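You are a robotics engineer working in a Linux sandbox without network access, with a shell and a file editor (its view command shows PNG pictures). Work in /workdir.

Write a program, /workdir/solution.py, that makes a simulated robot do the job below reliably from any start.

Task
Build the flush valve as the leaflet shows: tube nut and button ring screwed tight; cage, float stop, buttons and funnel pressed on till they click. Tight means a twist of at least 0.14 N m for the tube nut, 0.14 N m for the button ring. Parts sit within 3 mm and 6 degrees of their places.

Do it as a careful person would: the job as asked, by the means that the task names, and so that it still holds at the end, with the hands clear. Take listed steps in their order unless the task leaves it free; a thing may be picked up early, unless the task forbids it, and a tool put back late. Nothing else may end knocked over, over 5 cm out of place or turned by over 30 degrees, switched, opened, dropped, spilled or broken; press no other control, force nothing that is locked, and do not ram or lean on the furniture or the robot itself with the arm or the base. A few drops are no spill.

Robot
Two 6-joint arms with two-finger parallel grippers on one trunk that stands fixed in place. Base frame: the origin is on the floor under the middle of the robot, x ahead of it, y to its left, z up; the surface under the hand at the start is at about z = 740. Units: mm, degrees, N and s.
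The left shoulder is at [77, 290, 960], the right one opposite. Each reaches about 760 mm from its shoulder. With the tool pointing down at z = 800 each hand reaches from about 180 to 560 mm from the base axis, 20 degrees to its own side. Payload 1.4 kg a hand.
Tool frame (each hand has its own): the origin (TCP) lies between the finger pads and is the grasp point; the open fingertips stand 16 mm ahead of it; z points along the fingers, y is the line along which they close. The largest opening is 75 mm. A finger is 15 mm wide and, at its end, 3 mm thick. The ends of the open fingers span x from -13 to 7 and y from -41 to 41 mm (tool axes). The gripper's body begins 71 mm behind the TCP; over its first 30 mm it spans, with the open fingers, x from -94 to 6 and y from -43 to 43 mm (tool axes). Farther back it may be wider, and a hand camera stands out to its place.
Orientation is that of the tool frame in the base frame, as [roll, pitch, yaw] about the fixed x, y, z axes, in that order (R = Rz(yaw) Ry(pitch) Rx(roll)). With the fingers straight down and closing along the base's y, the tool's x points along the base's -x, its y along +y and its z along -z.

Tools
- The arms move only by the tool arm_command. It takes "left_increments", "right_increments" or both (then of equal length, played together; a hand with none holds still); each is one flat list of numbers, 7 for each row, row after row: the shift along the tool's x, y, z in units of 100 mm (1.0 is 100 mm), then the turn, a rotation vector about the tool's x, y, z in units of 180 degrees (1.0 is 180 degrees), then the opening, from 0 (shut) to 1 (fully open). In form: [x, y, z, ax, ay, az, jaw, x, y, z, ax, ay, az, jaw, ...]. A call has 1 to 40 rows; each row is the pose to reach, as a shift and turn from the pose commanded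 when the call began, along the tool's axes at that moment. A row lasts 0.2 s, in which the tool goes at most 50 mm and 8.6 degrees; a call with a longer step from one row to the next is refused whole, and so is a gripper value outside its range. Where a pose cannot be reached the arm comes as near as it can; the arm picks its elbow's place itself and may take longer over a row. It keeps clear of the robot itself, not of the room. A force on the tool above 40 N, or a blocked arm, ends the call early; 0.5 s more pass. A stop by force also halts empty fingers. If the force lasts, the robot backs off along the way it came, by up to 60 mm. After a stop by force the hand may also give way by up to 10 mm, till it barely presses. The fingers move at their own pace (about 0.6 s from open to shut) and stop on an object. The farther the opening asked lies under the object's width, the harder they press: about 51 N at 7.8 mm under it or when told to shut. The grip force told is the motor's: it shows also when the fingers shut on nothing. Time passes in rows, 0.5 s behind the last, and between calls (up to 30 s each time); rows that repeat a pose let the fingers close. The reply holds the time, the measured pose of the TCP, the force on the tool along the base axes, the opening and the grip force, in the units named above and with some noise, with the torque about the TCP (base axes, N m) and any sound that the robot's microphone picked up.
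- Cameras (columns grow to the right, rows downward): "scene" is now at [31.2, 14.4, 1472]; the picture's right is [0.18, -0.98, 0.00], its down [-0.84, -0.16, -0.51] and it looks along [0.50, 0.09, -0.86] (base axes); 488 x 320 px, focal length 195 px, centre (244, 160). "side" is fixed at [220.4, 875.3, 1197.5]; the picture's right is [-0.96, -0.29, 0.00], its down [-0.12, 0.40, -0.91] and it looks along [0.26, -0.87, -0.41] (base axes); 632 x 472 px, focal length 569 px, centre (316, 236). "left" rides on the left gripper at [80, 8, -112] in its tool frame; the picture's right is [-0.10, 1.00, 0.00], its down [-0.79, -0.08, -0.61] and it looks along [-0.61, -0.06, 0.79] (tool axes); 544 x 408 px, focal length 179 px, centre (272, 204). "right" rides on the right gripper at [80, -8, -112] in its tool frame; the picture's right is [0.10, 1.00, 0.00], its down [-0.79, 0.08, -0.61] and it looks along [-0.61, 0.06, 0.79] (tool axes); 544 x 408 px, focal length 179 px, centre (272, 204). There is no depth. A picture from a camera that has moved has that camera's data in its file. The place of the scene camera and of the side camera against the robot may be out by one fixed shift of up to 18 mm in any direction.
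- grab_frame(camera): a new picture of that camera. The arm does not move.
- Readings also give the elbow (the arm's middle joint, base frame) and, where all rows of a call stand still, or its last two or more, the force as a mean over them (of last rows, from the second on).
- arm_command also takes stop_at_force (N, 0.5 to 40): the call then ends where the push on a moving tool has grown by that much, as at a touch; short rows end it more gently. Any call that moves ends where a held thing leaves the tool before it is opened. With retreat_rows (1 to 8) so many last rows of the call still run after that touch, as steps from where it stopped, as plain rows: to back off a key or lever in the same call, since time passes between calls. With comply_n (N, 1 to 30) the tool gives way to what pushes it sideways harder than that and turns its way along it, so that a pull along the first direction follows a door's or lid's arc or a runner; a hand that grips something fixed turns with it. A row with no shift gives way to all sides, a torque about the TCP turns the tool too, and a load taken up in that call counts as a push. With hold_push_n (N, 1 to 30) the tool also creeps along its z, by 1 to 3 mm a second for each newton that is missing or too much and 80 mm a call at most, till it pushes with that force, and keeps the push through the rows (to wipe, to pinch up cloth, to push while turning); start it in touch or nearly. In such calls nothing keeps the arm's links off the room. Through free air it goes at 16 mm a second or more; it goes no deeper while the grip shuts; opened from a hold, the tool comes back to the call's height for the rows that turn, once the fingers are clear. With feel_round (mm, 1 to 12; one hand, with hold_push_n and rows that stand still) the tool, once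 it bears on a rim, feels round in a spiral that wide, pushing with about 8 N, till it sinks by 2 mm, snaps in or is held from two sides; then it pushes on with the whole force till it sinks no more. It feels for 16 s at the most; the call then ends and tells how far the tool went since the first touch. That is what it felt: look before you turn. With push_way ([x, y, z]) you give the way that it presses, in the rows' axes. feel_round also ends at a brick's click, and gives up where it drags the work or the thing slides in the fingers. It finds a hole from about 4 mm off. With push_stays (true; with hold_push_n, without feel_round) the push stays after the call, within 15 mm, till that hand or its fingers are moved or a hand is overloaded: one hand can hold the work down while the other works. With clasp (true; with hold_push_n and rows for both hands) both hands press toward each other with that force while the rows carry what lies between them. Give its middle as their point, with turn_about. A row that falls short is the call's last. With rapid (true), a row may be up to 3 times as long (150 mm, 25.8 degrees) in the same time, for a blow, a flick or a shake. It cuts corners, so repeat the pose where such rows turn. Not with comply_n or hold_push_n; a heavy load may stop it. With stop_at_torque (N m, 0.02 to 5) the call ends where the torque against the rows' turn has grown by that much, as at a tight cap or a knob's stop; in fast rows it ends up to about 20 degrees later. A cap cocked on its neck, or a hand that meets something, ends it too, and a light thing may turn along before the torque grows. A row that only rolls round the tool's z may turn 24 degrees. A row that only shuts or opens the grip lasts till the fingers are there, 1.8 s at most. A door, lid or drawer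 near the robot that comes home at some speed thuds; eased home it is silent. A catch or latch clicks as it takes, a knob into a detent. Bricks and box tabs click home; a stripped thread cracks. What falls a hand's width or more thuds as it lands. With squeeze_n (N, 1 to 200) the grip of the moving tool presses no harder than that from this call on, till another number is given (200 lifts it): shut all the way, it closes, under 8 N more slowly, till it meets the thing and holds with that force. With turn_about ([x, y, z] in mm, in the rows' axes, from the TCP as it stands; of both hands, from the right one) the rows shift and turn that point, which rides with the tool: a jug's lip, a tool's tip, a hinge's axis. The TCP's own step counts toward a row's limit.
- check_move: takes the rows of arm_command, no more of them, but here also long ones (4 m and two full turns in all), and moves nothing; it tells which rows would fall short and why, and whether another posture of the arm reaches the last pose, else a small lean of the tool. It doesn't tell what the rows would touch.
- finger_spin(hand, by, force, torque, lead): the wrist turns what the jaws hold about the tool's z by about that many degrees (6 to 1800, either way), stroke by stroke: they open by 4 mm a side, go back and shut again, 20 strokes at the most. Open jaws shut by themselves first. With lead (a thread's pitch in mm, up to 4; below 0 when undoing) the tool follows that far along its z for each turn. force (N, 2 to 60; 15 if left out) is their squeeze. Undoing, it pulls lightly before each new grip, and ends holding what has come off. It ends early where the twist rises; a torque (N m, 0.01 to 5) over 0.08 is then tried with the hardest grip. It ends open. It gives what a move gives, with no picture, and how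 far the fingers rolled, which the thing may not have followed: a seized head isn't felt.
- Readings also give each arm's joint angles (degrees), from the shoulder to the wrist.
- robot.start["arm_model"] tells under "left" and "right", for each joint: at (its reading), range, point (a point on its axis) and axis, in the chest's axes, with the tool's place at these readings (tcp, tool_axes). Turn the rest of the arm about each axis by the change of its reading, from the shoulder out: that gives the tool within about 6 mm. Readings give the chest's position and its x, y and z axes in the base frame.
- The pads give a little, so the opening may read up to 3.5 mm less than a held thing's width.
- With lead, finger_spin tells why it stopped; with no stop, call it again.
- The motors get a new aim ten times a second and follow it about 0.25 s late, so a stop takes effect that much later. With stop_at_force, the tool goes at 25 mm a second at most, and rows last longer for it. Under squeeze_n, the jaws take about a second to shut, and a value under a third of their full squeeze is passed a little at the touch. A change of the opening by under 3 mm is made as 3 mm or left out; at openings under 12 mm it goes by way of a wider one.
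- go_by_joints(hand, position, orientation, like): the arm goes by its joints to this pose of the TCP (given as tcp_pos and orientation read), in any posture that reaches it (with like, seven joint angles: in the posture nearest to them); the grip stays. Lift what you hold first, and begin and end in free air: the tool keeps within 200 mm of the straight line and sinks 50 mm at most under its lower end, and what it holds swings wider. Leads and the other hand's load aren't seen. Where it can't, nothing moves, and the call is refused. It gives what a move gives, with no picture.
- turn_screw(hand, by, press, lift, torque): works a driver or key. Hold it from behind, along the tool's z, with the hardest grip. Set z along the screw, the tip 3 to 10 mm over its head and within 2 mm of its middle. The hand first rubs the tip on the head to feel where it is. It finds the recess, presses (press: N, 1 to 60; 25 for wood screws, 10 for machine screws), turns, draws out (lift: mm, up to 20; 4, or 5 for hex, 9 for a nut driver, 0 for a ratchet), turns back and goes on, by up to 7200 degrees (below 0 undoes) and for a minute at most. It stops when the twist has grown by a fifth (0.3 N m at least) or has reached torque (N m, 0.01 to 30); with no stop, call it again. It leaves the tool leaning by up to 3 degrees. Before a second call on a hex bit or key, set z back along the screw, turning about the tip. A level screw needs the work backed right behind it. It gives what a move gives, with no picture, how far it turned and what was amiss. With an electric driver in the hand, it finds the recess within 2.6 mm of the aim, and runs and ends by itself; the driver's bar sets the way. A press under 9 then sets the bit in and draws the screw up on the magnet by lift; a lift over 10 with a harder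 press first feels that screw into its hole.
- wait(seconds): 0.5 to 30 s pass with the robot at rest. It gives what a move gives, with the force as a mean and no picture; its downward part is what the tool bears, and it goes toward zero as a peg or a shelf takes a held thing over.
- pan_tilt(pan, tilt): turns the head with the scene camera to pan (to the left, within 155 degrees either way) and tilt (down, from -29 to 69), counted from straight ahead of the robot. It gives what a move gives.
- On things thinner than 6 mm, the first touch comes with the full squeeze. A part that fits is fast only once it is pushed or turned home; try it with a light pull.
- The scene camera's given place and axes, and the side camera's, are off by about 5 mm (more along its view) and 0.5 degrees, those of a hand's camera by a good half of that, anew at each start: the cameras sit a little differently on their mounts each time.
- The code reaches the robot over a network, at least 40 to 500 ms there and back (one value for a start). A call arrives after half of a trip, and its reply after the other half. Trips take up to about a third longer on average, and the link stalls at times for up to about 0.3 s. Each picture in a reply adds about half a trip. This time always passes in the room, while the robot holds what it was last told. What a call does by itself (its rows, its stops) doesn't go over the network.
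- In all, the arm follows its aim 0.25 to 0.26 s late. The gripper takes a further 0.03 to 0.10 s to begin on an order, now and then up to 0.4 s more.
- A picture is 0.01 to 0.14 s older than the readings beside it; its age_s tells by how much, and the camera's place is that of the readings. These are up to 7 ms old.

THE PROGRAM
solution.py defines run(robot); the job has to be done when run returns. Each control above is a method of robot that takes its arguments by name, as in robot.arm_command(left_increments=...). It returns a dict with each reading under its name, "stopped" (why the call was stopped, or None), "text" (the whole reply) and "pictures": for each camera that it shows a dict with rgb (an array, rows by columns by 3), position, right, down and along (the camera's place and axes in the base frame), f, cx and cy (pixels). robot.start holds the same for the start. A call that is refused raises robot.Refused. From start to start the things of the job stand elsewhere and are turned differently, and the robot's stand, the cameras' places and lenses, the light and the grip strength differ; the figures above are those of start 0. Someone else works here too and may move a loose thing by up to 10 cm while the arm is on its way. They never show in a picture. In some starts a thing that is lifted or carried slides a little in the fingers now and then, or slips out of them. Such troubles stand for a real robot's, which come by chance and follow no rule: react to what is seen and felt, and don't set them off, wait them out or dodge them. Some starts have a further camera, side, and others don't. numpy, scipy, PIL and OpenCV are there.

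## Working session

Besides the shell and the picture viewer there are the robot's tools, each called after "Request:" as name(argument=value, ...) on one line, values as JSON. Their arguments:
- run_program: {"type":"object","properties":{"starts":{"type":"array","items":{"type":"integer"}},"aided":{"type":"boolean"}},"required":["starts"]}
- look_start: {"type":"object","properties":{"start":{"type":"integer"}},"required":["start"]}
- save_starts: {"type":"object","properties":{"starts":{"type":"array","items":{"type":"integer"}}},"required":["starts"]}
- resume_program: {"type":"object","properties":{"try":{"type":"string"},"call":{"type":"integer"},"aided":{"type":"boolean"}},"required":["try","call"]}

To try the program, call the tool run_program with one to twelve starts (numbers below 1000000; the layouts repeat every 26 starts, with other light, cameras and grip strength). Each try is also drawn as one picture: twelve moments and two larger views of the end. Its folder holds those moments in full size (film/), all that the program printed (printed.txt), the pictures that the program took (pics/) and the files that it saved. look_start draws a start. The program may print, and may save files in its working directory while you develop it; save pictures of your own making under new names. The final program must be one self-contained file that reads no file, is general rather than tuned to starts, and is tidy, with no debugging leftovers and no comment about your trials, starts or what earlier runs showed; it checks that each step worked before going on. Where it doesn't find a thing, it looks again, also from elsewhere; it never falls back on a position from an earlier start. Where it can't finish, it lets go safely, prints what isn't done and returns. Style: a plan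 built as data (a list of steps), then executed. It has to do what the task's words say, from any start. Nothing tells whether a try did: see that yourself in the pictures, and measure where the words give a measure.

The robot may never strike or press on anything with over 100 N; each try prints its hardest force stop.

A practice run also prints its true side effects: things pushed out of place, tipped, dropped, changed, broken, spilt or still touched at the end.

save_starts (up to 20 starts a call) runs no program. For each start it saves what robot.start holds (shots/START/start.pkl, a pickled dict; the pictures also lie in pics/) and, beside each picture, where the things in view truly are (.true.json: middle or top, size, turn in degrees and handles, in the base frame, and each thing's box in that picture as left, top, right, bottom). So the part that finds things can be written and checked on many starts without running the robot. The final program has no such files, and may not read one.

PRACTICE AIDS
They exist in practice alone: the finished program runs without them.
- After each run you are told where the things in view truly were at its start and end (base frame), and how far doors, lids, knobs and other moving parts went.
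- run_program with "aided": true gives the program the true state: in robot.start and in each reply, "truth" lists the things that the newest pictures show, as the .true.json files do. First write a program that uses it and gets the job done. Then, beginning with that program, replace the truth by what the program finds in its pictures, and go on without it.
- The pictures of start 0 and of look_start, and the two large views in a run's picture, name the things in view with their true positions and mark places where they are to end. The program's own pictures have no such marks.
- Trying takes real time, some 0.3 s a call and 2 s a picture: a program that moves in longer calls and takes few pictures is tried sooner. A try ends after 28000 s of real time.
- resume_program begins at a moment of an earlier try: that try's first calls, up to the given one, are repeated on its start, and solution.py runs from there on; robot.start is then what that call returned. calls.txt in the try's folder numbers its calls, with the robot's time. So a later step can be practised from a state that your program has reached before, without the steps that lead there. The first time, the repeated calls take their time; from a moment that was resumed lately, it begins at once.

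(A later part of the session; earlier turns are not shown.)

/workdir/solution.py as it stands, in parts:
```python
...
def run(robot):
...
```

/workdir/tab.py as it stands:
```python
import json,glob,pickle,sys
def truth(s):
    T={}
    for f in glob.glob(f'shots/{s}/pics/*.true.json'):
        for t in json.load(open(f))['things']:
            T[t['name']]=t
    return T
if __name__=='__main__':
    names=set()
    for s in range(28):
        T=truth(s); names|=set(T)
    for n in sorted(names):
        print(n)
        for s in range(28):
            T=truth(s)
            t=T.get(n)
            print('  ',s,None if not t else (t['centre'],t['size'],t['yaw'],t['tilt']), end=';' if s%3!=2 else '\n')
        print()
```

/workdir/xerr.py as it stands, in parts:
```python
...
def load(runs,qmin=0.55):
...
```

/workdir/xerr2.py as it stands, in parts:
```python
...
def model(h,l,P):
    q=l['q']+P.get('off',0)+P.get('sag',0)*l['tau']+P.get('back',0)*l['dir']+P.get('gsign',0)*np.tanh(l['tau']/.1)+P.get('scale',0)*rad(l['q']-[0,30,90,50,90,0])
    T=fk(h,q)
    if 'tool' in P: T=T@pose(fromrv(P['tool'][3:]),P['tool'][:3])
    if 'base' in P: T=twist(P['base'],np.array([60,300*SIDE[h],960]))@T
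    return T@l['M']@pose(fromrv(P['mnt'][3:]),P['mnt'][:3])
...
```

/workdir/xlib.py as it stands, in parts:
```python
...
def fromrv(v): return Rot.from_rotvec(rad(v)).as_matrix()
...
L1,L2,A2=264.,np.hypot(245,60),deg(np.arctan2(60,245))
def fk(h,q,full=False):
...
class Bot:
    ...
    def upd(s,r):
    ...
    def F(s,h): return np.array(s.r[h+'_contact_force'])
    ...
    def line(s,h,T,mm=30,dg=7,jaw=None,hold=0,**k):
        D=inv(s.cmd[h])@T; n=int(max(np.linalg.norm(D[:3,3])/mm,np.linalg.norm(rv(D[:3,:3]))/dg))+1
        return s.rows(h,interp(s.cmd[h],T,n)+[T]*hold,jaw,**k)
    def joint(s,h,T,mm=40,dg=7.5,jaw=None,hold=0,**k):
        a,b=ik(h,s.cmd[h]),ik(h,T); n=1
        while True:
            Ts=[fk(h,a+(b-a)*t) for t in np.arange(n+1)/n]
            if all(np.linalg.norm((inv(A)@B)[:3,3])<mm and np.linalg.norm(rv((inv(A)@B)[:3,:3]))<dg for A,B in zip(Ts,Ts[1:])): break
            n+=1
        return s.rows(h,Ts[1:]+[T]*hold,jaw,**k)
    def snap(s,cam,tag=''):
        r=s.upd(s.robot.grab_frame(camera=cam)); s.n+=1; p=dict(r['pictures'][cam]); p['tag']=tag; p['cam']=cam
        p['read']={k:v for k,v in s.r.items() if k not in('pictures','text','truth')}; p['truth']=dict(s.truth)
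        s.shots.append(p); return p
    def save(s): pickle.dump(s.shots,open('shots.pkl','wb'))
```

View /workdir/v/a.png

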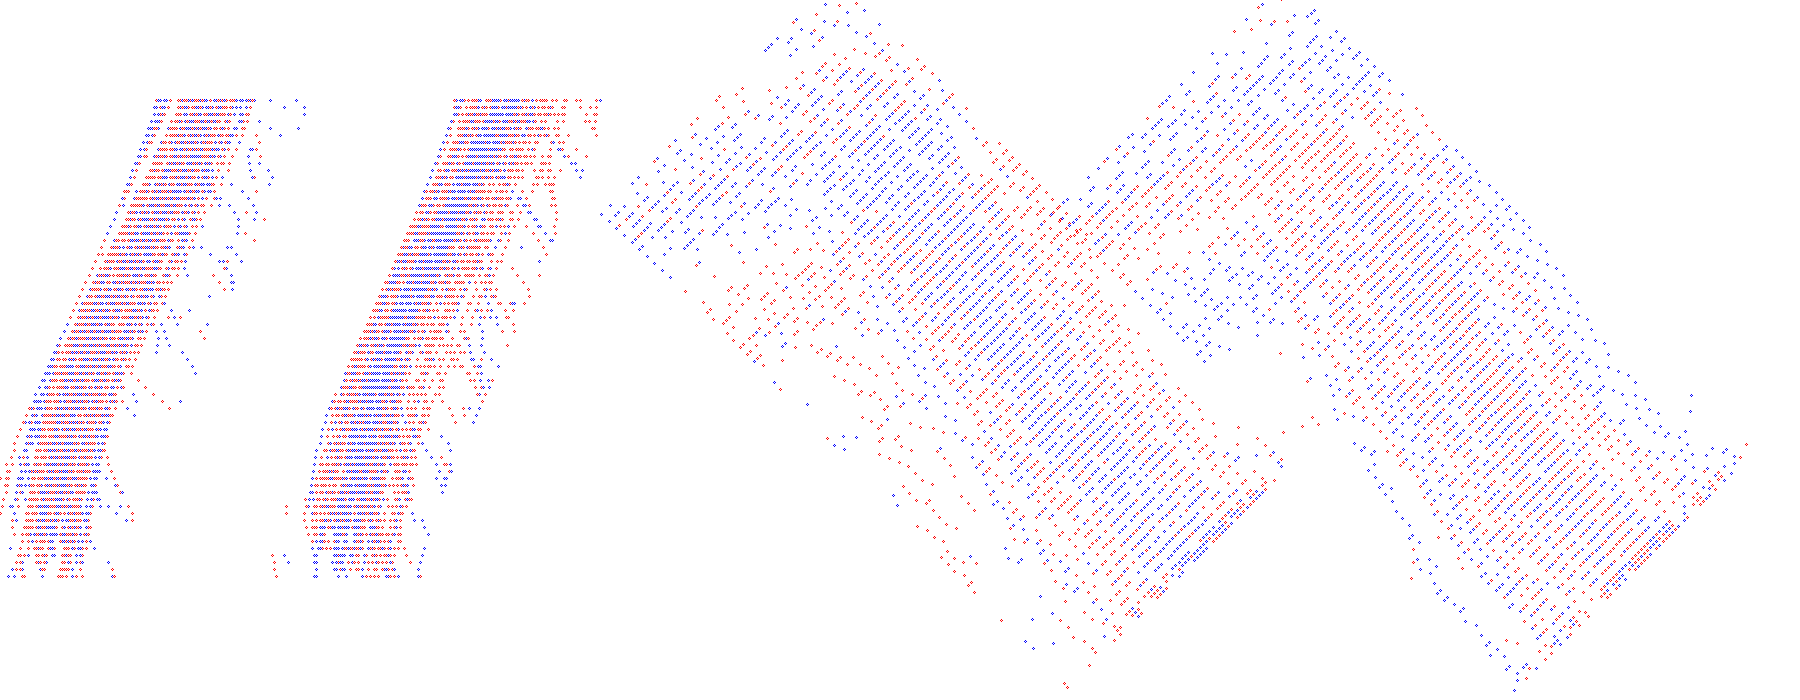

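```bash
mkdir -p /workdir/src; cd /workdir/src; cat > a_geo.py <<'E'
"""Builds the flush valve with two soft arms.

The hand cameras follow the edges of the parts.  One Kalman filter holds the poses of all parts and
the errors of both arms, so every picture also calibrates the arm that took it.  Grips, viewpoints and
paths are chosen by a search against a collision model.  PLAN lists the steps; run() executes them.
Units: mm, degrees (radians inside the filter), N.  Poses are 4 x 4 matrices.
"""
from dataclasses import dataclass, field
from functools import lru_cache

import cv2
import numpy as np
from scipy.spatial import ConvexHull
from scipy.spatial.transform import Rotation

cv2.setNumThreads(1)
rad, deg, norm = np.radians, np.degrees, np.linalg.norm
TABLE = 740.0
SIDE = {'left': 1, 'right': -1}
OTHER = {'left': 'right', 'right': 'left'}


# ---------------------------------------------------------------- poses

def shift(x=0.0, y=0.0, z=0.0):
    x, y, z = np.broadcast_arrays(x, y, z)
    T = np.tile(np.eye(4), x.shape + (1, 1))
    T[..., 0, 3], T[..., 1, 3], T[..., 2, 3] = x, y, z
    return T


def turn(axis, angle):
    angle = rad(np.asarray(angle, float))
    i, j = {'x': (1, 2), 'y': (2, 0), 'z': (0, 1)}[axis]
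    T = np.tile(np.eye(4), angle.shape + (1, 1))
    T[..., i, i] = T[..., j, j] = np.cos(angle)
    T[..., j, i], T[..., i, j] = np.sin(angle), -np.sin(angle)
    return T


def pose(R, p):
    T = np.eye(4)
    T[:3, :3], T[:3, 3] = R, p
    return T


def inv(T):
    out = np.array(T)
    out[..., :3, :3] = np.swapaxes(T[..., :3, :3], -1, -2)
    out[..., :3, 3:] = -out[..., :3, :3] @ T[..., :3, 3:]
    return out


def carry(T, points):
    """The points, given in the frame T, in the outer frame."""
    points = np.asarray(points, float)
    origin = T[..., :3, 3] if points.ndim == 1 or T.ndim == 2 else T[..., None, :3, 3]
    return points @ np.swapaxes(T[..., :3, :3], -1, -2) + origin


def exp(x):
    return pose(Rotation.from_rotvec(x[3:]).as_matrix(), x[:3])


def log(T):
    return np.r_[T[:3, 3], Rotation.from_matrix(T[:3, :3]).as_rotvec()]


def adjoint(T):
    A = np.zeros((6, 6))
    A[:3, :3] = A[3:, 3:] = T[:3, :3]
    A[:3, 3:] = np.cross(T[:3, 3], T[:3, :3].T).T
    return A


def unit(v):
    return v / np.maximum(norm(v, axis=-1, keepdims=True), 1e-12)


def wrap(angle):
    return (angle + 180) % 360 - 180


def bearing(v):
    return deg(np.arctan2(v[..., 1], v[..., 0]))


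def tilt(T):
    return deg(np.arccos(np.clip(T[..., 2, 2], -1, 1)))


def down(heading, lean):
    """Fingers down, the camera behind them as seen along the heading; a positive lean points them ahead."""
    return turn('z', heading) @ turn('y', 180 - np.asarray(lean, float))


def between(A, B, fractions):
    x = log(inv(A) @ B)
    return np.array([A @ exp(x * f) for f in fractions])


# ---------------------------------------------------------------- arms

JOINT_MIN = np.array([-148, -88, 22, -88, 2, -118.0])
JOINT_MAX = np.array([173, 118, 175, 88, 178, 118.0])
UPPER_ARM, FOREARM, FOREARM_BEND = 264.0, np.hypot(245, 60), deg(np.arctan2(60, 245))
WRIST_TO_TOOL = np.array([44, 0, 166.3])


def shoulder(hand):
    return np.array([60, 300.0 * SIDE[hand], 960])


def links(hand, q):
    """The frames after each of the six joints; the last is the tool's."""
    s, q = SIDE[hand], np.moveaxis(np.asarray(q, float), -1, 0)
    a = shift(*shoulder(hand)) @ turn('z', -s * q[0])
    b = a @ shift(20) @ turn('y', q[1])
    c = b @ shift(z=UPPER_ARM) @ turn('y', q[2] - 90)
    d = c @ shift(245, 0, 60) @ turn('y', q[3] - 90)
    e = d @ shift(z=-74) @ turn('x', s * (q[4] - 90))
    return a, b, c, d, e, e @ down(s * q[5], 0) @ shift(*WRIST_TO_TOOL)


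def joint_screws(hand, q):
    """Where the joints lie and the axes about which they turn."""
    s, frames = SIDE[hand], links(hand, q)
    a, b, c, d, e, _ = frames
    axes = [-s * a[..., :3, 2], b[..., :3, 1], c[..., :3, 1], d[..., :3, 1], s * e[..., :3, 0], s * e[..., :3, 2]]
    return np.stack([f[..., :3, 3] for f in (a, b, c, d, e, e)], -2), np.stack(axes, -2), frames[-1]


def joints_for(hand, T):
    """The joint angles that put the tool at T; the elbow is straight where T is out of reach."""
    s = SIDE[hand]
    wrist = T[..., :3, 3] - T[..., :3, :3] @ WRIST_TO_TOOL - shoulder(hand)
    swing = bearing(wrist)
    M = turn('z', -swing) @ T @ turn('y', 180)
    pitch = np.arctan2(M[..., 0, 2], M[..., 2, 2])
    r = np.hypot(wrist[..., 0], wrist[..., 1]) - 20 + 74 * np.sin(pitch)
    z = wrist[..., 2] + 74 * np.cos(pitch)
    d = np.hypot(r, z)
    rise = np.arccos(np.clip((UPPER_ARM ** 2 + d * d - FOREARM ** 2) / (2 * UPPER_ARM * d), -1, 1))
    fold = np.arccos(np.clip((UPPER_ARM ** 2 + FOREARM ** 2 - d * d) / (2 * UPPER_ARM * FOREARM), -1, 1))
    q2, q3 = deg(np.arctan2(r, z) - rise), 180 - deg(fold) + FOREARM_BEND
    return np.stack([-s * swing, q2, q3, deg(pitch) + 180 - q2 - q3,
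                     90 - s * deg(np.arcsin(np.clip(M[..., 1, 2], -1, 1))),
                     s * deg(np.arctan2(M[..., 1, 0], M[..., 1, 1]))], -1)


def joint_margin(q):
    return np.minimum(q - JOINT_MIN, JOINT_MAX - q).min(-1)
E
cd /workdir; cat > t3.py <<'E'
exec(open('src/a_geo.py').read())
import xlib
rng=np.random.default_rng(0)
for h in SIDE:
    q=rng.uniform([-60,-20,40,-60,30,-100],[60,60,130,80,150,100],(5,6))
    T=links(h,q)[-1]; print(abs(T[2]-xlib.fk(h,q[2])).max(), abs(joints_for(h,T)-q).max())
    P,A,_=joint_screws(h,q[2]); _,P2,A2=xlib.fk(h,q[2],True); print(abs(P-P2).max(),abs(A-A2).max())
print(abs(down(30,20)[:3,:3]-xlib.down(30,20)).max())
from tab import truth
for s in range(26):
    T=truth(s); l=T['leaflet']; print(s,l['centre'][:2],l['yaw'],l['size'],'foot',T['valve foot']['centre'][:2] if 'valve foot' in T else None, [k for k in T if T[k]['tilt']>20])
E
python3 t3.py
```

```text
2.2737367544323206e-13 359.99999999999994
2.2737367544323206e-13 2.220446049250313e-16
1.1102230246251565e-16 7.105427357601002e-14
0.0 1.1102230246251565e-16
1.6653345369377348e-16Traceback (most recent call last):
  File "/workdir/t3.py", line 11, in <module>
    T=truth(s); l=T['leaflet']; print(s,l['centre'][:2],l['yaw'],l['size'],'foot',T['valve foot']['centre'][:2] if 'valve foot' in T else None, [k for k in T if T[k]['tilt']>20])
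                  ~^^^^^^^^^^^
KeyError: 'leaflet'
```

```bash
cd /workdir; cat > t3.py <<'E'
from tab import truth
print(truth(0).keys())
import json,glob
for s in range(26):
    T=truth(s); l=[t for k,t in T.items() if 'leaf' in k]; print(s,[(t['centre'],t['yaw'],t['size']) for t in l],'foot',T['valve foot']['centre'][:2] if 'valve foot' in T else None, [k for k in T if T[k]['tilt']>20])
import pickle
S=pickle.load(open('runs/008_start0/shots.pkl','rb')); print(S[0]['truth'].get('leaflet'))
print(open('shots/0/pics/000_scene.true.json').read()[:600])
E
python3 t3.py | cut -c1-200 | tail -12; cat runs/008_start0/printed.txt | head -40
```

```text
16 [] foot [566.0, -59.0] ['valve cage', 'small flush button']
17 [] foot [475.0, -99.0] ['valve cage', 'small flush button']
18 [] foot [451.0, -111.0] ['valve cage', 'small flush button']
19 [] foot [477.0, -118.0] ['valve cage', 'small flush button']
20 [] foot [602.0, 216.0] ['valve cage', 'small flush button']
21 [] foot [459.0, 70.0] ['valve cage', 'small flush button']
22 [] foot [401.0, 263.0] ['valve cage', 'small flush button']
23 [] foot [562.0, -182.0] ['valve cage', 'small flush button']
24 [([760.0, 157.0, 873.0], -94.0, [420.0, 193.0, 265.0])] foot [460.0, 34.0] ['valve cage', 'small flush button']
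25 [] foot [599.0, -11.0] ['valve cage', 'small flush button']
None
{"time_s": 0.0, "things": [{"name": "valve foot", "centre": [476.0, 56.0, 790.0], "size": [150.0, 72.0, 100.0], "yaw": 112.0, "tilt": 0, "foot_top_z": [740.0, 840.0], "box": [240, 143, 275, 166]}, {"n
5277.816533327103 5333.941114902496
```

```bash
cd /workdir; df -h . | tail -1; du -sh runs; sed -i 's/deg(pitch) + 180 - q2 - q3,/wrap(deg(pitch) + 180 - q2 - q3),/' src/a_geo.py
cat > solution.py <<'E'
import sys; sys.path.insert(0,'/workdir')
from xlib import *
def run(robot):
    b=Bot(robot)
    park={h:pose(down(SIDE[h]*60,0),[170,560*SIDE[h],1000]) for h in SIDE}
    for h in SIDE: b.joint(h,park[h])
    b.upd(robot.pan_tilt(pan=0,tilt=58)); b.snap('scene','park')
    for h in SIDE:
        s=SIDE[h]
        P=[(290,470,940,30,5),(450,420,940,0,25),(300,280,940,-10,0),(470,250,940,-25,25),(440,60,940,-10,25),(300,60,940,-30,0)]
        for k,(x,y,z,hd,ln) in enumerate(P):
            T=pose(down(hd*s,ln),[x,y*s,z]); b.joint(h,T,hold=2); b.snap(h,'survey')
            if k==2:
                for j in (.5,.15):
                    b.line(h,T,jaw=j,hold=2); b.snap(h,'jaw')
                b.line(h,T,jaw=1,hold=2)
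        b.joint(h,park[h])
    b.save()
E
```

```text
/dev/vda        252G  1.8G   80G   3% /
274M	runs
```

Request:
run_program(starts=[5,6,12,13,14,17,19,23,24,28], aided=true)

```text
start 5: the program ran to its end; ended at 50 s after 40 calls; force stops 0; side effects: none; picture: runs/009_start5/film.png
truly, at the start (base frame, mm): valve foot middle [539.0, 80.0, 790.0], turned 89.0 degrees; valve seal middle [393.0, 286.0, 747.0], turned 127.0 degrees; valve piston middle [550.0, 372.0, 774.0], turned 162.0 degrees; ring float middle [400.0, 378.0, 755.0], turned 42.0 degrees; overflow tube middle [691.0, -9.0, 807.0], turned -56.0 degrees; side float middle [437.0, 472.0, 754.0], turned 163.0 degrees; valve cover middle [675.0, -260.0, 755.0], turned -179.0 degrees; tube nut middle [552.0, -142.0, 747.0], turned 62.0 degrees; valve cage middle [635.0, 289.0, 768.0], turned -173.0 degrees; float stop middle [365.0, 108.0, 748.0], turned -26.0 degrees; button ring middle [432.0, 41.0, 747.0], turned -7.0 degrees; large flush button middle [619.0, -145.0, 749.0], turned 69.0 degrees; small flush button middle [510.0, -43.0, 747.0], turned 152.0 degrees; overflow funnel middle [547.0, -238.0, 753.0], turned 130.0 degrees
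truly, at the end (base frame, mm): valve foot middle [539.0, 80.0, 790.0], turned 89.0 degrees; valve seal middle [393.0, 286.0, 747.0], turned 127.0 degrees; valve piston middle [550.0, 372.0, 774.0], turned 162.0 degrees; ring float middle [400.0, 378.0, 755.0], turned 42.0 degrees; overflow tube middle [691.0, -9.0, 807.0], turned -56.0 degrees; side float middle [437.0, 472.0, 754.0], turned 163.0 degrees; valve cover middle [675.0, -260.0, 755.0], turned -179.0 degrees; tube nut middle [552.0, -142.0, 747.0], turned 62.0 degrees; valve cage middle [635.0, 289.0, 768.0], turned -173.0 degrees; float stop middle [365.0, 108.0, 748.0], turned -26.0 degrees; button ring middle [432.0, 41.0, 747.0], turned -7.0 degrees; large flush button middle [619.0, -145.0, 749.0], turned 69.0 degrees; small flush button middle [510.0, -43.0, 747.0], turned 152.0 degrees; overflow funnel middle [547.0, -238.0, 753.0], turned 130.0 degrees

start 6: the program ran to its end; ended at 52 s after 40 calls; force stops 0; side effects: none; picture: runs/009_start6/film.png
truly, at the start (base frame, mm): valve foot middle [359.0, 18.0, 790.0], turned -31.0 degrees; valve seal middle [486.0, 271.0, 747.0], turned -179.0 degrees; valve piston middle [625.0, 271.0, 774.0], turned 47.0 degrees; ring float middle [501.0, 101.0, 755.0], turned -141.0 degrees; overflow tube middle [447.0, -160.0, 807.0], turned -124.0 degrees; side float middle [417.0, 171.0, 754.0], turned 34.0 degrees; valve cover middle [307.0, -405.0, 755.0], turned -78.0 degrees; tube nut middle [412.0, -108.0, 747.0], turned 64.0 degrees; valve cage middle [638.0, 130.0, 768.0], turned 35.0 degrees; float stop middle [569.0, 214.0, 748.0], turned 12.0 degrees; button ring middle [264.0, -127.0, 747.0], turned -57.0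 degrees; large flush button middle [337.0, 161.0, 749.0], turned -155.0 degrees; small flush button middle [322.0, -179.0, 747.0], turned 149.0 degrees; overflow funnel middle [531.0, 27.0, 753.0], turned 148.0 degrees; leaflet middle [739.0, -107.0, 873.0], turned -133.0 degrees
truly, at the end (base frame, mm): valve foot middle [359.0, 18.0, 790.0], turned -31.0 degrees; valve seal middle [486.0, 271.0, 747.0], turned -179.0 degrees; valve piston middle [625.0, 271.0, 774.0], turned 47.0 degrees; ring float middle [501.0, 101.0, 755.0], turned -141.0 degrees; overflow tube middle [447.0, -160.0, 807.0], turned -124.0 degrees; side float middle [417.0, 171.0, 754.0], turned 34.0 degrees; valve cover middle [307.0, -405.0, 755.0], turned -78.0 degrees; tube nut middle [412.0, -108.0, 747.0], turned 64.0 degrees; valve cage middle [638.0, 130.0, 768.0], turned 35.0 degrees; float stop middle [569.0, 214.0, 748.0], turned 12.0 degrees; button ring middle [264.0, -127.0, 747.0], turned -57.0 degrees; large flush button middle [337.0, 161.0, 749.0], turned -155.0 degrees; small flush button middle [322.0, -179.0, 747.0], turned 149.0 degrees; overflow funnel middle [531.0, 27.0, 753.0], turned 148.0 degrees

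start 12: the program ran to its end; ended at 61 s after 40 calls; force stops 0; side effects: none; picture: runs/009_start12/film.png
truly, at the start (base frame, mm): valve foot middle [459.0, 155.0, 790.0], turned -165.0 degrees; valve seal middle [306.0, 421.0, 747.0], turned 73.0 degrees; valve piston middle [343.0, 610.0, 774.0], turned -119.0 degrees; ring float middle [554.0, 428.0, 755.0], turned -134.0 degrees; overflow tube middle [513.0, 6.0, 807.0], turned -85.0 degrees; side float middle [270.0, 314.0, 754.0], turned -16.0 degrees; valve cover middle [390.0, -184.0, 755.0], turned -99.0 degrees; tube nut middle [327.0, 85.0, 747.0], turned -41.0 degrees; valve cage middle [283.0, 233.0, 768.0], turned 93.0 degrees; float stop middle [413.0, 405.0, 748.0], turned 144.0 degrees; button ring middle [421.0, -53.0, 747.0], turned -62.0 degrees; large flush button middle [604.0, 299.0, 749.0], turned -98.0 degrees; small flush button middle [315.0, 26.0, 747.0], turned -102.0 degrees; overflow funnel middle [298.0, -57.0, 753.0], turned -39.0 degrees
truly, at the end (base frame, mm): valve foot middle [459.0, 155.0, 790.0], turned -165.0 degrees; valve seal middle [306.0, 421.0, 747.0], turned 73.0 degrees; valve piston middle [343.0, 610.0, 774.0], turned -119.0 degrees; ring float middle [554.0, 428.0, 755.0], turned -134.0 degrees; overflow tube middle [513.0, 6.0, 807.0], turned -85.0 degrees; side float middle [270.0, 314.0, 754.0], turned -16.0 degrees; valve cover middle [390.0, -184.0, 755.0], turned -99.0 degrees; tube nut middle [327.0, 85.0, 747.0], turned -41.0 degrees; valve cage middle [283.0, 233.0, 768.0], turned 93.0 degrees; float stop middle [413.0, 405.0, 748.0], turned 144.0 degrees; button ring middle [421.0, -53.0, 747.0], turned -62.0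 degrees; large flush button middle [604.0, 299.0, 749.0], turned -98.0 degrees; small flush button middle [315.0, 26.0, 747.0], turned -102.0 degrees; overflow funnel middle [298.0, -57.0, 753.0], turned -39.0 degrees

start 13: the program ran to its end; ended at 66 s after 40 calls; force stops 0; side effects: none; picture: runs/009_start13/film.png
truly, at the start (base frame, mm): valve foot middle [416.0, 215.0, 790.0], turned 128.0 degrees; valve seal middle [589.0, 424.0, 747.0], turned 5.0 degrees; valve piston middle [300.0, 350.0, 774.0], turned -87.0 degrees; ring float middle [616.0, 297.0, 755.0], turned -115.0 degrees; overflow tube middle [626.0, -19.0, 807.0], turned -94.0 degrees; side float middle [562.0, 141.0, 754.0], turned 114.0 degrees; valve cover middle [564.0, -252.0, 755.0], turned -150.0 degrees; tube nut middle [334.0, -153.0, 747.0], turned -163.0 degrees; valve cage middle [422.0, 408.0, 768.0], turned -44.0 degrees; float stop middle [553.0, 221.0, 748.0], turned -119.0 degrees; button ring middle [557.0, 6.0, 747.0], turned -11.0 degrees; large flush button middle [618.0, 184.0, 749.0], turned 145.0 degrees; small flush button middle [399.0, -42.0, 747.0], turned -49.0 degrees; overflow funnel middle [417.0, -135.0, 753.0], turned 159.0 degrees
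truly, at the end (base frame, mm): valve foot middle [416.0, 215.0, 790.0], turned 128.0 degrees; valve seal middle [589.0, 424.0, 747.0], turned 5.0 degrees; valve piston middle [300.0, 350.0, 774.0], turned -87.0 degrees; ring float middle [616.0, 297.0, 755.0], turned -115.0 degrees; overflow tube middle [626.0, -19.0, 807.0], turned -94.0 degrees; side float middle [562.0, 141.0, 754.0], turned 114.0 degrees; valve cover middle [564.0, -252.0, 755.0], turned -150.0 degrees; tube nut middle [334.0, -153.0, 747.0], turned -163.0 degrees; valve cage middle [422.0, 408.0, 768.0], turned -44.0 degrees; float stop middle [553.0, 221.0, 748.0], turned -119.0 degrees; button ring middle [557.0, 6.0, 747.0], turned -11.0 degrees; large flush button middle [618.0, 184.0, 749.0], turned 145.0 degrees; small flush button middle [399.0, -42.0, 747.0], turned -49.0 degrees; overflow funnel middle [417.0, -135.0, 753.0], turned 159.0 degrees

start 14: the program ran to its end; ended at 66 s after 40 calls; force stops 0; side effects: none; picture: runs/009_start14/film.png
truly, at the start (base frame, mm): valve foot middle [517.0, 126.0, 790.0], turned 83.0 degrees; valve seal middle [488.0, 259.0, 747.0], turned 100.0 degrees; valve piston middle [569.0, 263.0, 774.0], turned 168.0 degrees; ring float middle [456.0, 400.0, 755.0], turned -151.0 degrees; overflow tube middle [552.0, -198.0, 807.0], turned -117.0 degrees; side float middle [699.0, 133.0, 754.0], turned -78.0 degrees; valve cover middle [573.0, -319.0, 755.0], turned 100.0 degrees; tube nut middle [452.0, -83.0, 747.0], turned 47.0 degrees; valve cage middle [668.0, 282.0, 768.0], turned -104.0 degrees; float stop middle [685.0, 77.0, 748.0], turned -128.0 degrees; button ring middle [465.0, -184.0, 747.0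], turned -123.0 degrees; large flush button middle [618.0, 59.0, 749.0], turned 125.0 degrees; small flush button middle [451.0, -248.0, 747.0], turned -162.0 degrees; overflow funnel middle [709.0, -250.0, 753.0], turned -51.0 degrees
truly, at the end (base frame, mm): valve foot middle [517.0, 126.0, 790.0], turned 83.0 degrees; valve seal middle [488.0, 259.0, 747.0], turned 100.0 degrees; valve piston middle [569.0, 263.0, 774.0], turned 168.0 degrees; ring float middle [456.0, 400.0, 755.0], turned -151.0 degrees; overflow tube middle [552.0, -198.0, 807.0], turned -117.0 degrees; side float middle [699.0, 133.0, 754.0], turned -78.0 degrees; valve cover middle [573.0, -319.0, 755.0], turned 100.0 degrees; tube nut middle [452.0, -83.0, 747.0], turned 47.0 degrees; valve cage middle [668.0, 282.0, 768.0], turned -104.0 degrees; float stop middle [685.0, 77.0, 748.0], turned -128.0 degrees; button ring middle [465.0, -184.0, 747.0], turned -123.0 degrees; large flush button middle [618.0, 59.0, 749.0], turned 125.0 degrees; small flush button middle [451.0, -248.0, 747.0], turned -162.0 degrees; overflow funnel middle [709.0, -250.0, 753.0], turned -51.0 degrees

start 17: the program ran to its end; ended at 63 s after 40 calls; force stops 0; side effects: none; picture: runs/009_start17/film.png
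truly, at the start (base frame, mm): valve foot middle [475.0, -99.0, 790.0], turned -90.0 degrees; valve seal middle [338.0, -186.0, 747.0], turned 35.0 degrees; valve piston middle [568.0, 2.0, 774.0], turned 8.0 degrees; ring float middle [448.0, 139.0, 755.0], turned -42.0 degrees; overflow tube middle [594.0, -245.0, 807.0], turned -56.0 degrees; side float middle [437.0, 67.0, 754.0], turned -83.0 degrees; valve cover middle [539.0, -427.0, 755.0], turned 104.0 degrees; tube nut middle [356.0, -55.0, 747.0], turned -14.0 degrees; valve cage middle [588.0, -121.0, 768.0], turned -31.0 degrees; float stop middle [536.0, 192.0, 748.0], turned 103.0 degrees; button ring middle [405.0, -282.0, 747.0], turned 69.0 degrees; large flush button middle [633.0, -6.0, 749.0], turned -129.0 degrees; small flush button middle [423.0, -206.0, 747.0], turned 52.0 degrees; overflow funnel middle [381.0, -386.0, 753.0], turned 98.0 degrees
truly, at the end (base frame, mm): valve foot middle [475.0, -99.0, 790.0], turned -90.0 degrees; valve seal middle [338.0, -186.0, 747.0], turned 35.0 degrees; valve piston middle [568.0, 2.0, 774.0], turned 8.0 degrees; ring float middle [448.0, 139.0, 755.0], turned -42.0 degrees; overflow tube middle [594.0, -245.0, 807.0], turned -56.0 degrees; side float middle [437.0, 67.0, 754.0], turned -83.0 degrees; valve cover middle [539.0, -427.0, 755.0], turned 104.0 degrees; tube nut middle [356.0, -55.0, 747.0], turned -14.0 degrees; valve cage middle [588.0, -121.0, 768.0], turned -31.0 degrees; float stop middle [536.0, 192.0, 748.0], turned 103.0 degrees; button ring middle [405.0, -282.0, 747.0], turned 69.0 degrees; large flush button middle [633.0, -6.0, 749.0], turned -129.0 degrees; small flush button middle [423.0, -206.0, 747.0], turned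 52.0 degrees; overflow funnel middle [381.0, -386.0, 753.0], turned 98.0 degrees

start 19: the program ran to its end; ended at 53 s after 40 calls; force stops 0; side effects: none; picture: runs/009_start19/film.png
truly, at the start (base frame, mm): valve foot middle [477.0, -118.0, 790.0], turned -130.0 degrees; valve seal middle [336.0, 152.0, 747.0], turned 126.0 degrees; valve piston middle [266.0, 315.0, 774.0], turned -119.0 degrees; ring float middle [268.0, 49.0, 755.0], turned -132.0 degrees; overflow tube middle [351.0, -290.0, 807.0], turned -104.0 degrees; side float middle [396.0, 37.0, 754.0], turned 128.0 degrees; valve cover middle [529.0, -403.0, 755.0], turned 84.0 degrees; tube nut middle [439.0, -280.0, 747.0], turned -47.0 degrees; valve cage middle [485.0, 256.0, 768.0], turned 144.0 degrees; float stop middle [276.0, -142.0, 748.0], turned 39.0 degrees; button ring middle [266.0, -366.0, 747.0], turned -33.0 degrees; large flush button middle [216.0, -232.0, 749.0], turned -5.0 degrees; small flush button middle [312.0, -44.0, 747.0], turned -51.0 degrees; overflow funnel middle [325.0, -231.0, 753.0], turned -176.0 degrees
truly, at the end (base frame, mm): valve foot middle [477.0, -118.0, 790.0], turned -130.0 degrees; valve seal middle [336.0, 152.0, 747.0], turned 126.0 degrees; valve piston middle [266.0, 315.0, 774.0], turned -119.0 degrees; ring float middle [268.0, 49.0, 755.0], turned -132.0 degrees; overflow tube middle [351.0, -290.0, 807.0], turned -104.0 degrees; side float middle [396.0, 37.0, 754.0], turned 128.0 degrees; valve cover middle [529.0, -403.0, 755.0], turned 84.0 degrees; tube nut middle [439.0, -280.0, 747.0], turned -47.0 degrees; valve cage middle [485.0, 256.0, 768.0], turned 144.0 degrees; float stop middle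 [276.0, -142.0, 748.0], turned 39.0 degrees; button ring middle [266.0, -366.0, 747.0], turned -33.0 degrees; large flush button middle [216.0, -232.0, 749.0], turned -5.0 degrees; small flush button middle [312.0, -44.0, 747.0], turned -51.0 degrees; overflow funnel middle [325.0, -231.0, 753.0], turned -176.0 degrees

start 23: the program ran to its end; ended at 50 s after 40 calls; force stops 0; side effects: none; picture: runs/009_start23/film.png
truly, at the start (base frame, mm): valve foot middle [562.0, -182.0, 790.0], turned 37.0 degrees; valve seal middle [663.0, -6.0, 747.0], turned 120.0 degrees; valve piston middle [695.0, 256.0, 774.0], turned 103.0 degrees; ring float middle [579.0, 202.0, 755.0], turned -107.0 degrees; overflow tube middle [446.0, -295.0, 807.0], turned -150.0 degrees; side float middle [500.0, -43.0, 754.0], turned 62.0 degrees; valve cover middle [454.0, -136.0, 755.0], turned -148.0 degrees; tube nut middle [419.0, 38.0, 747.0], turned -114.0 degrees; valve cage middle [527.0, 60.0, 768.0], turned -158.0 degrees; float stop middle [572.0, -46.0, 748.0], turned 84.0 degrees; button ring middle [293.0, -206.0, 747.0], turned -37.0 degrees; large flush button middle [494.0, -282.0, 749.0], turned -132.0 degrees; small flush button middle [338.0, -11.0, 747.0], turned 130.0 degrees; overflow funnel middle [321.0, -335.0, 753.0], turned -40.0 degrees
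truly, at the end (base frame, mm): valve foot middle [562.0, -182.0, 790.0], turned 37.0 degrees; valve seal middle [663.0, -6.0, 747.0], turned 120.0 degrees; valve piston middle [695.0, 256.0, 774.0], turned 103.0 degrees; ring float middle [579.0, 202.0, 755.0], turned -107.0 degrees; overflow tube middle [446.0, -295.0, 807.0], turned -150.0 degrees; side float middle [500.0, -43.0, 754.0], turned 62.0 degrees; valve cover middle [454.0, -136.0, 755.0], turned -148.0 degrees; tube nut middle [419.0, 38.0, 747.0], turned -114.0 degrees; valve cage middle [527.0, 60.0, 768.0], turned -158.0 degrees; float stop middle [572.0, -46.0, 748.0], turned 84.0 degrees; button ring middle [293.0, -206.0, 747.0], turned -37.0 degrees; large flush button middle [494.0, -282.0, 749.0], turned -132.0 degrees; small flush button middle [338.0, -11.0, 747.0], turned 130.0 degrees; overflow funnel middle [321.0, -335.0, 753.0], turned -40.0 degrees

start 24: the program ran to its end; ended at 66 s after 40 calls; force stops 0; side effects: none; picture: runs/009_start24/film.png
truly, at the start (base frame, mm): valve foot middle [460.0, 34.0, 790.0], turned 83.0 degrees; valve seal middle [354.0, -2.0, 747.0], turned 45.0 degrees; valve piston middle [257.0, 457.0, 774.0], turned -146.0 degrees; ring float middle [532.0, 188.0, 755.0], turned -92.0 degrees; overflow tube middle [544.0, -76.0, 807.0], turned -115.0 degrees; side float middle [472.0, 286.0, 754.0], turned 115.0 degrees; valve cover middle [494.0, -355.0, 755.0], turned -48.0 degrees; tube nut middle [345.0, 128.0, 747.0], turned -126.0 degrees; valve cage middle [377.0, 256.0, 768.0], turned -134.0 degrees; float stop middle [459.0, 378.0, 748.0], turned 166.0 degrees; button ring middle [333.0, -154.0, 747.0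], turned 53.0 degrees; large flush button middle [443.0, 168.0, 749.0], turned -139.0 degrees; small flush button middle [362.0, -235.0, 747.0], turned 129.0 degrees; overflow funnel middle [431.0, -215.0, 753.0], turned -64.0 degrees; leaflet middle [760.0, 157.0, 873.0], turned -94.0 degrees
truly, at the end (base frame, mm): valve foot middle [460.0, 34.0, 790.0], turned 83.0 degrees; valve seal middle [354.0, -2.0, 747.0], turned 45.0 degrees; valve piston middle [257.0, 457.0, 774.0], turned -146.0 degrees; ring float middle [532.0, 188.0, 755.0], turned -92.0 degrees; overflow tube middle [544.0, -76.0, 807.0], turned -115.0 degrees; side float middle [472.0, 286.0, 754.0], turned 115.0 degrees; valve cover middle [494.0, -355.0, 755.0], turned -48.0 degrees; tube nut middle [345.0, 128.0, 747.0], turned -126.0 degrees; valve cage middle [377.0, 256.0, 768.0], turned -134.0 degrees; float stop middle [459.0, 378.0, 748.0], turned 166.0 degrees; button ring middle [333.0, -154.0, 747.0], turned 53.0 degrees; large flush button middle [443.0, 168.0, 749.0], turned -139.0 degrees; small flush button middle [362.0, -235.0, 747.0], turned 129.0 degrees; overflow funnel middle [431.0, -215.0, 753.0], turned -64.0 degrees

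start 28: the program ran to its end; ended at 61 s after 40 calls; force stops 0; side effects: none; picture: runs/009_start28/film.png
truly, at the start (base frame, mm): valve foot middle [501.0, 58.0, 790.0], turned 161.0 degrees; valve seal middle [329.0, 111.0, 747.0], turned 176.0 degrees; valve piston middle [504.0, 245.0, 774.0], turned 106.0 degrees; ring float middle [606.0, -109.0, 755.0], turned 48.0 degrees; overflow tube middle [543.0, -123.0, 807.0], turned -74.0 degrees; side float middle [376.0, 245.0, 754.0], turned 76.0 degrees; valve cover middle [343.0, -351.0, 755.0], turned -148.0 degrees; tube nut middle [522.0, -46.0, 747.0], turned 155.0 degrees; valve cage middle [335.0, 493.0, 768.0], turned -157.0 degrees; float stop middle [353.0, 186.0, 748.0], turned 99.0 degrees; button ring middle [500.0, -395.0, 747.0], turned 57.0 degrees; large flush button middle [496.0, -106.0, 749.0], turned -70.0 degrees; small flush button middle [320.0, -51.0, 747.0], turned -19.0 degrees; overflow funnel middle [538.0, -195.0, 753.0], turned 26.0 degrees
truly, at the end (base frame, mm): valve foot middle [501.0, 58.0, 790.0], turned 161.0 degrees; valve seal middle [329.0, 111.0, 747.0], turned 176.0 degrees; valve piston middle [504.0, 245.0, 774.0], turned 106.0 degrees; ring float middle [606.0, -109.0, 755.0], turned 48.0 degrees; overflow tube middle [543.0, -123.0, 807.0], turned -74.0 degrees; side float middle [376.0, 245.0, 754.0], turned 76.0 degrees; valve cover middle [343.0, -351.0, 755.0], turned -148.0 degrees; tube nut middle [522.0, -46.0, 747.0], turned 155.0 degrees; valve cage middle [335.0, 493.0, 768.0], turned -157.0 degrees; float stop middle [353.0, 186.0, 748.0], turned 99.0 degrees; button ring middle [500.0, -395.0, 747.0], turned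 57.0 degrees; large flush button middle [496.0, -106.0, 749.0], turned -70.0 degrees; small flush button middle [320.0, -51.0, 747.0], turned -19.0 degrees; overflow funnel middle [538.0, -195.0, 753.0], turned 26.0 degrees
```

```bash
cd /workdir; cat > solution.py <<'E'
import sys; sys.path.insert(0,'/workdir')
from xlib import *
def run(robot):
    b=Bot(robot); h='right'; rng=np.random.default_rng(1); L=[]
    def rec(tag): L.append(dict(tag=tag,cmd=b.cmd[h].copy(),read=b.T(h),F=b.F(h),M=b.r[h+'_ft_torque'],t=b.r['time_s'],mean=b.r.get(h+'_mean force')))
    rec('start')
    b.joint('left',pose(down(60,0),[170,560,1000]))
    T=pose(down(0,-10),[390,-150,850]); b.joint(h,T,jaw=0,hold=2); rec('far')
    b.upd(robot.go_by_joints(hand=h,position=list(T[:3,3]),orientation=list(Rot.from_matrix(T[:3,:3]).as_euler('xyz',degrees=True)))); rec('joints')
    b.log(b.r['text'])
    for k in range(60):
        d=rng.normal(size=3); d*=[.5,1,2,4,8,16][k%6]/np.linalg.norm(d); C=b.cmd[h].copy(); C[:3,3]+=d
        C[:3,:3]=fromrv(rng.normal(size=3)*.5*(k%4==3))@C[:3,:3]
        if np.linalg.norm(C[:3,3]-T[:3,3])>25: C[:3,3]-=2*d
        n=[0,1,3,0,6][k%5]; b.line(h,C,mm=10,hold=n); rec('step%d'%n)
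        if k%15==0: b.upd(robot.wait(seconds=2)); rec('wait')
    for lean in(-12,0,20):
        T=pose(down(0,lean),[390,-150,785]); b.line(h,T,hold=2); rec('above'); b.snap(h,'above')
        for k in range(30):
            C=b.cmd[h].copy(); C[2,3]-=2.5 if k>2 else 6; b.line(h,C,hold=1); rec('down%d'%lean)
            if k%3==0: b.snap(h,'down')
            if b.F(h)[2]>33 or b.r['stopped'] or (b.T(h)[2,3]-b.cmd[h][2,3])>28: break
        b.snap(h,'end')
        b.line(h,T,hold=2); rec('up')
    b.log(b.r['text'])
    A=pose(down(0,0),[700,-150,900]); r=b.line(h,A,hold=1); b.log(r['text']); b.log({k:v for k,v in r.items() if 'left' not in k and k not in('text','truth')})
    pickle.dump(L,open('dyn.pkl','wb')); b.save()
E
```

```text
(no output)
```

Request:
run_program(starts=[5], aided=true)

```text
start 5: the program ran to its end; ended at 164 s after 160 calls; force stops 0; side effects: none; picture: runs/010_start5/film.png
truly, at the start (base frame, mm): valve foot middle [539.0, 80.0, 790.0], turned 89.0 degrees; valve seal middle [393.0, 286.0, 747.0], turned 127.0 degrees; valve piston middle [550.0, 372.0, 774.0], turned 162.0 degrees; ring float middle [400.0, 378.0, 755.0], turned 42.0 degrees; overflow tube middle [691.0, -9.0, 807.0], turned -56.0 degrees; side float middle [437.0, 472.0, 754.0], turned 163.0 degrees; valve cover middle [675.0, -260.0, 755.0], turned -179.0 degrees; tube nut middle [552.0, -142.0, 747.0], turned 62.0 degrees; valve cage middle [635.0, 289.0, 768.0], turned -173.0 degrees; float stop middle [365.0, 108.0, 748.0], turned -26.0 degrees; button ring middle [432.0, 41.0, 747.0], turned -7.0 degrees; large flush button middle [619.0, -145.0, 749.0], turned 69.0 degrees; small flush button middle [510.0, -43.0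, 747.0], turned 152.0 degrees; overflow funnel middle [547.0, -238.0, 753.0], turned 130.0 degrees
truly, at the end (base frame, mm): valve foot middle [539.0, 80.0, 790.0], turned 89.0 degrees; valve seal middle [393.0, 286.0, 747.0], turned 127.0 degrees; valve piston middle [550.0, 372.0, 774.0], turned 162.0 degrees; ring float middle [400.0, 378.0, 755.0], turned 42.0 degrees; overflow tube middle [691.0, -9.0, 807.0], turned -56.0 degrees; side float middle [437.0, 472.0, 754.0], turned 163.0 degrees; valve cover middle [675.0, -260.0, 755.0], turned -179.0 degrees; tube nut middle [552.0, -142.0, 747.0], turned 62.0 degrees; valve cage middle [635.0, 289.0, 768.0], turned -173.0 degrees; float stop middle [365.0, 108.0, 748.0], turned -26.0 degrees; button ring middle [432.0, 41.0, 747.0], turned -7.0 degrees; large flush button middle [619.0, -145.0, 749.0], turned 69.0 degrees; small flush button middle [510.0, -43.0, 747.0], turned 152.0 degrees; overflow funnel middle [547.0, -238.0, 753.0], turned 130.0 degrees; leaflet middle [873.0, 55.0, 873.0], turned -90.0 degrees
```

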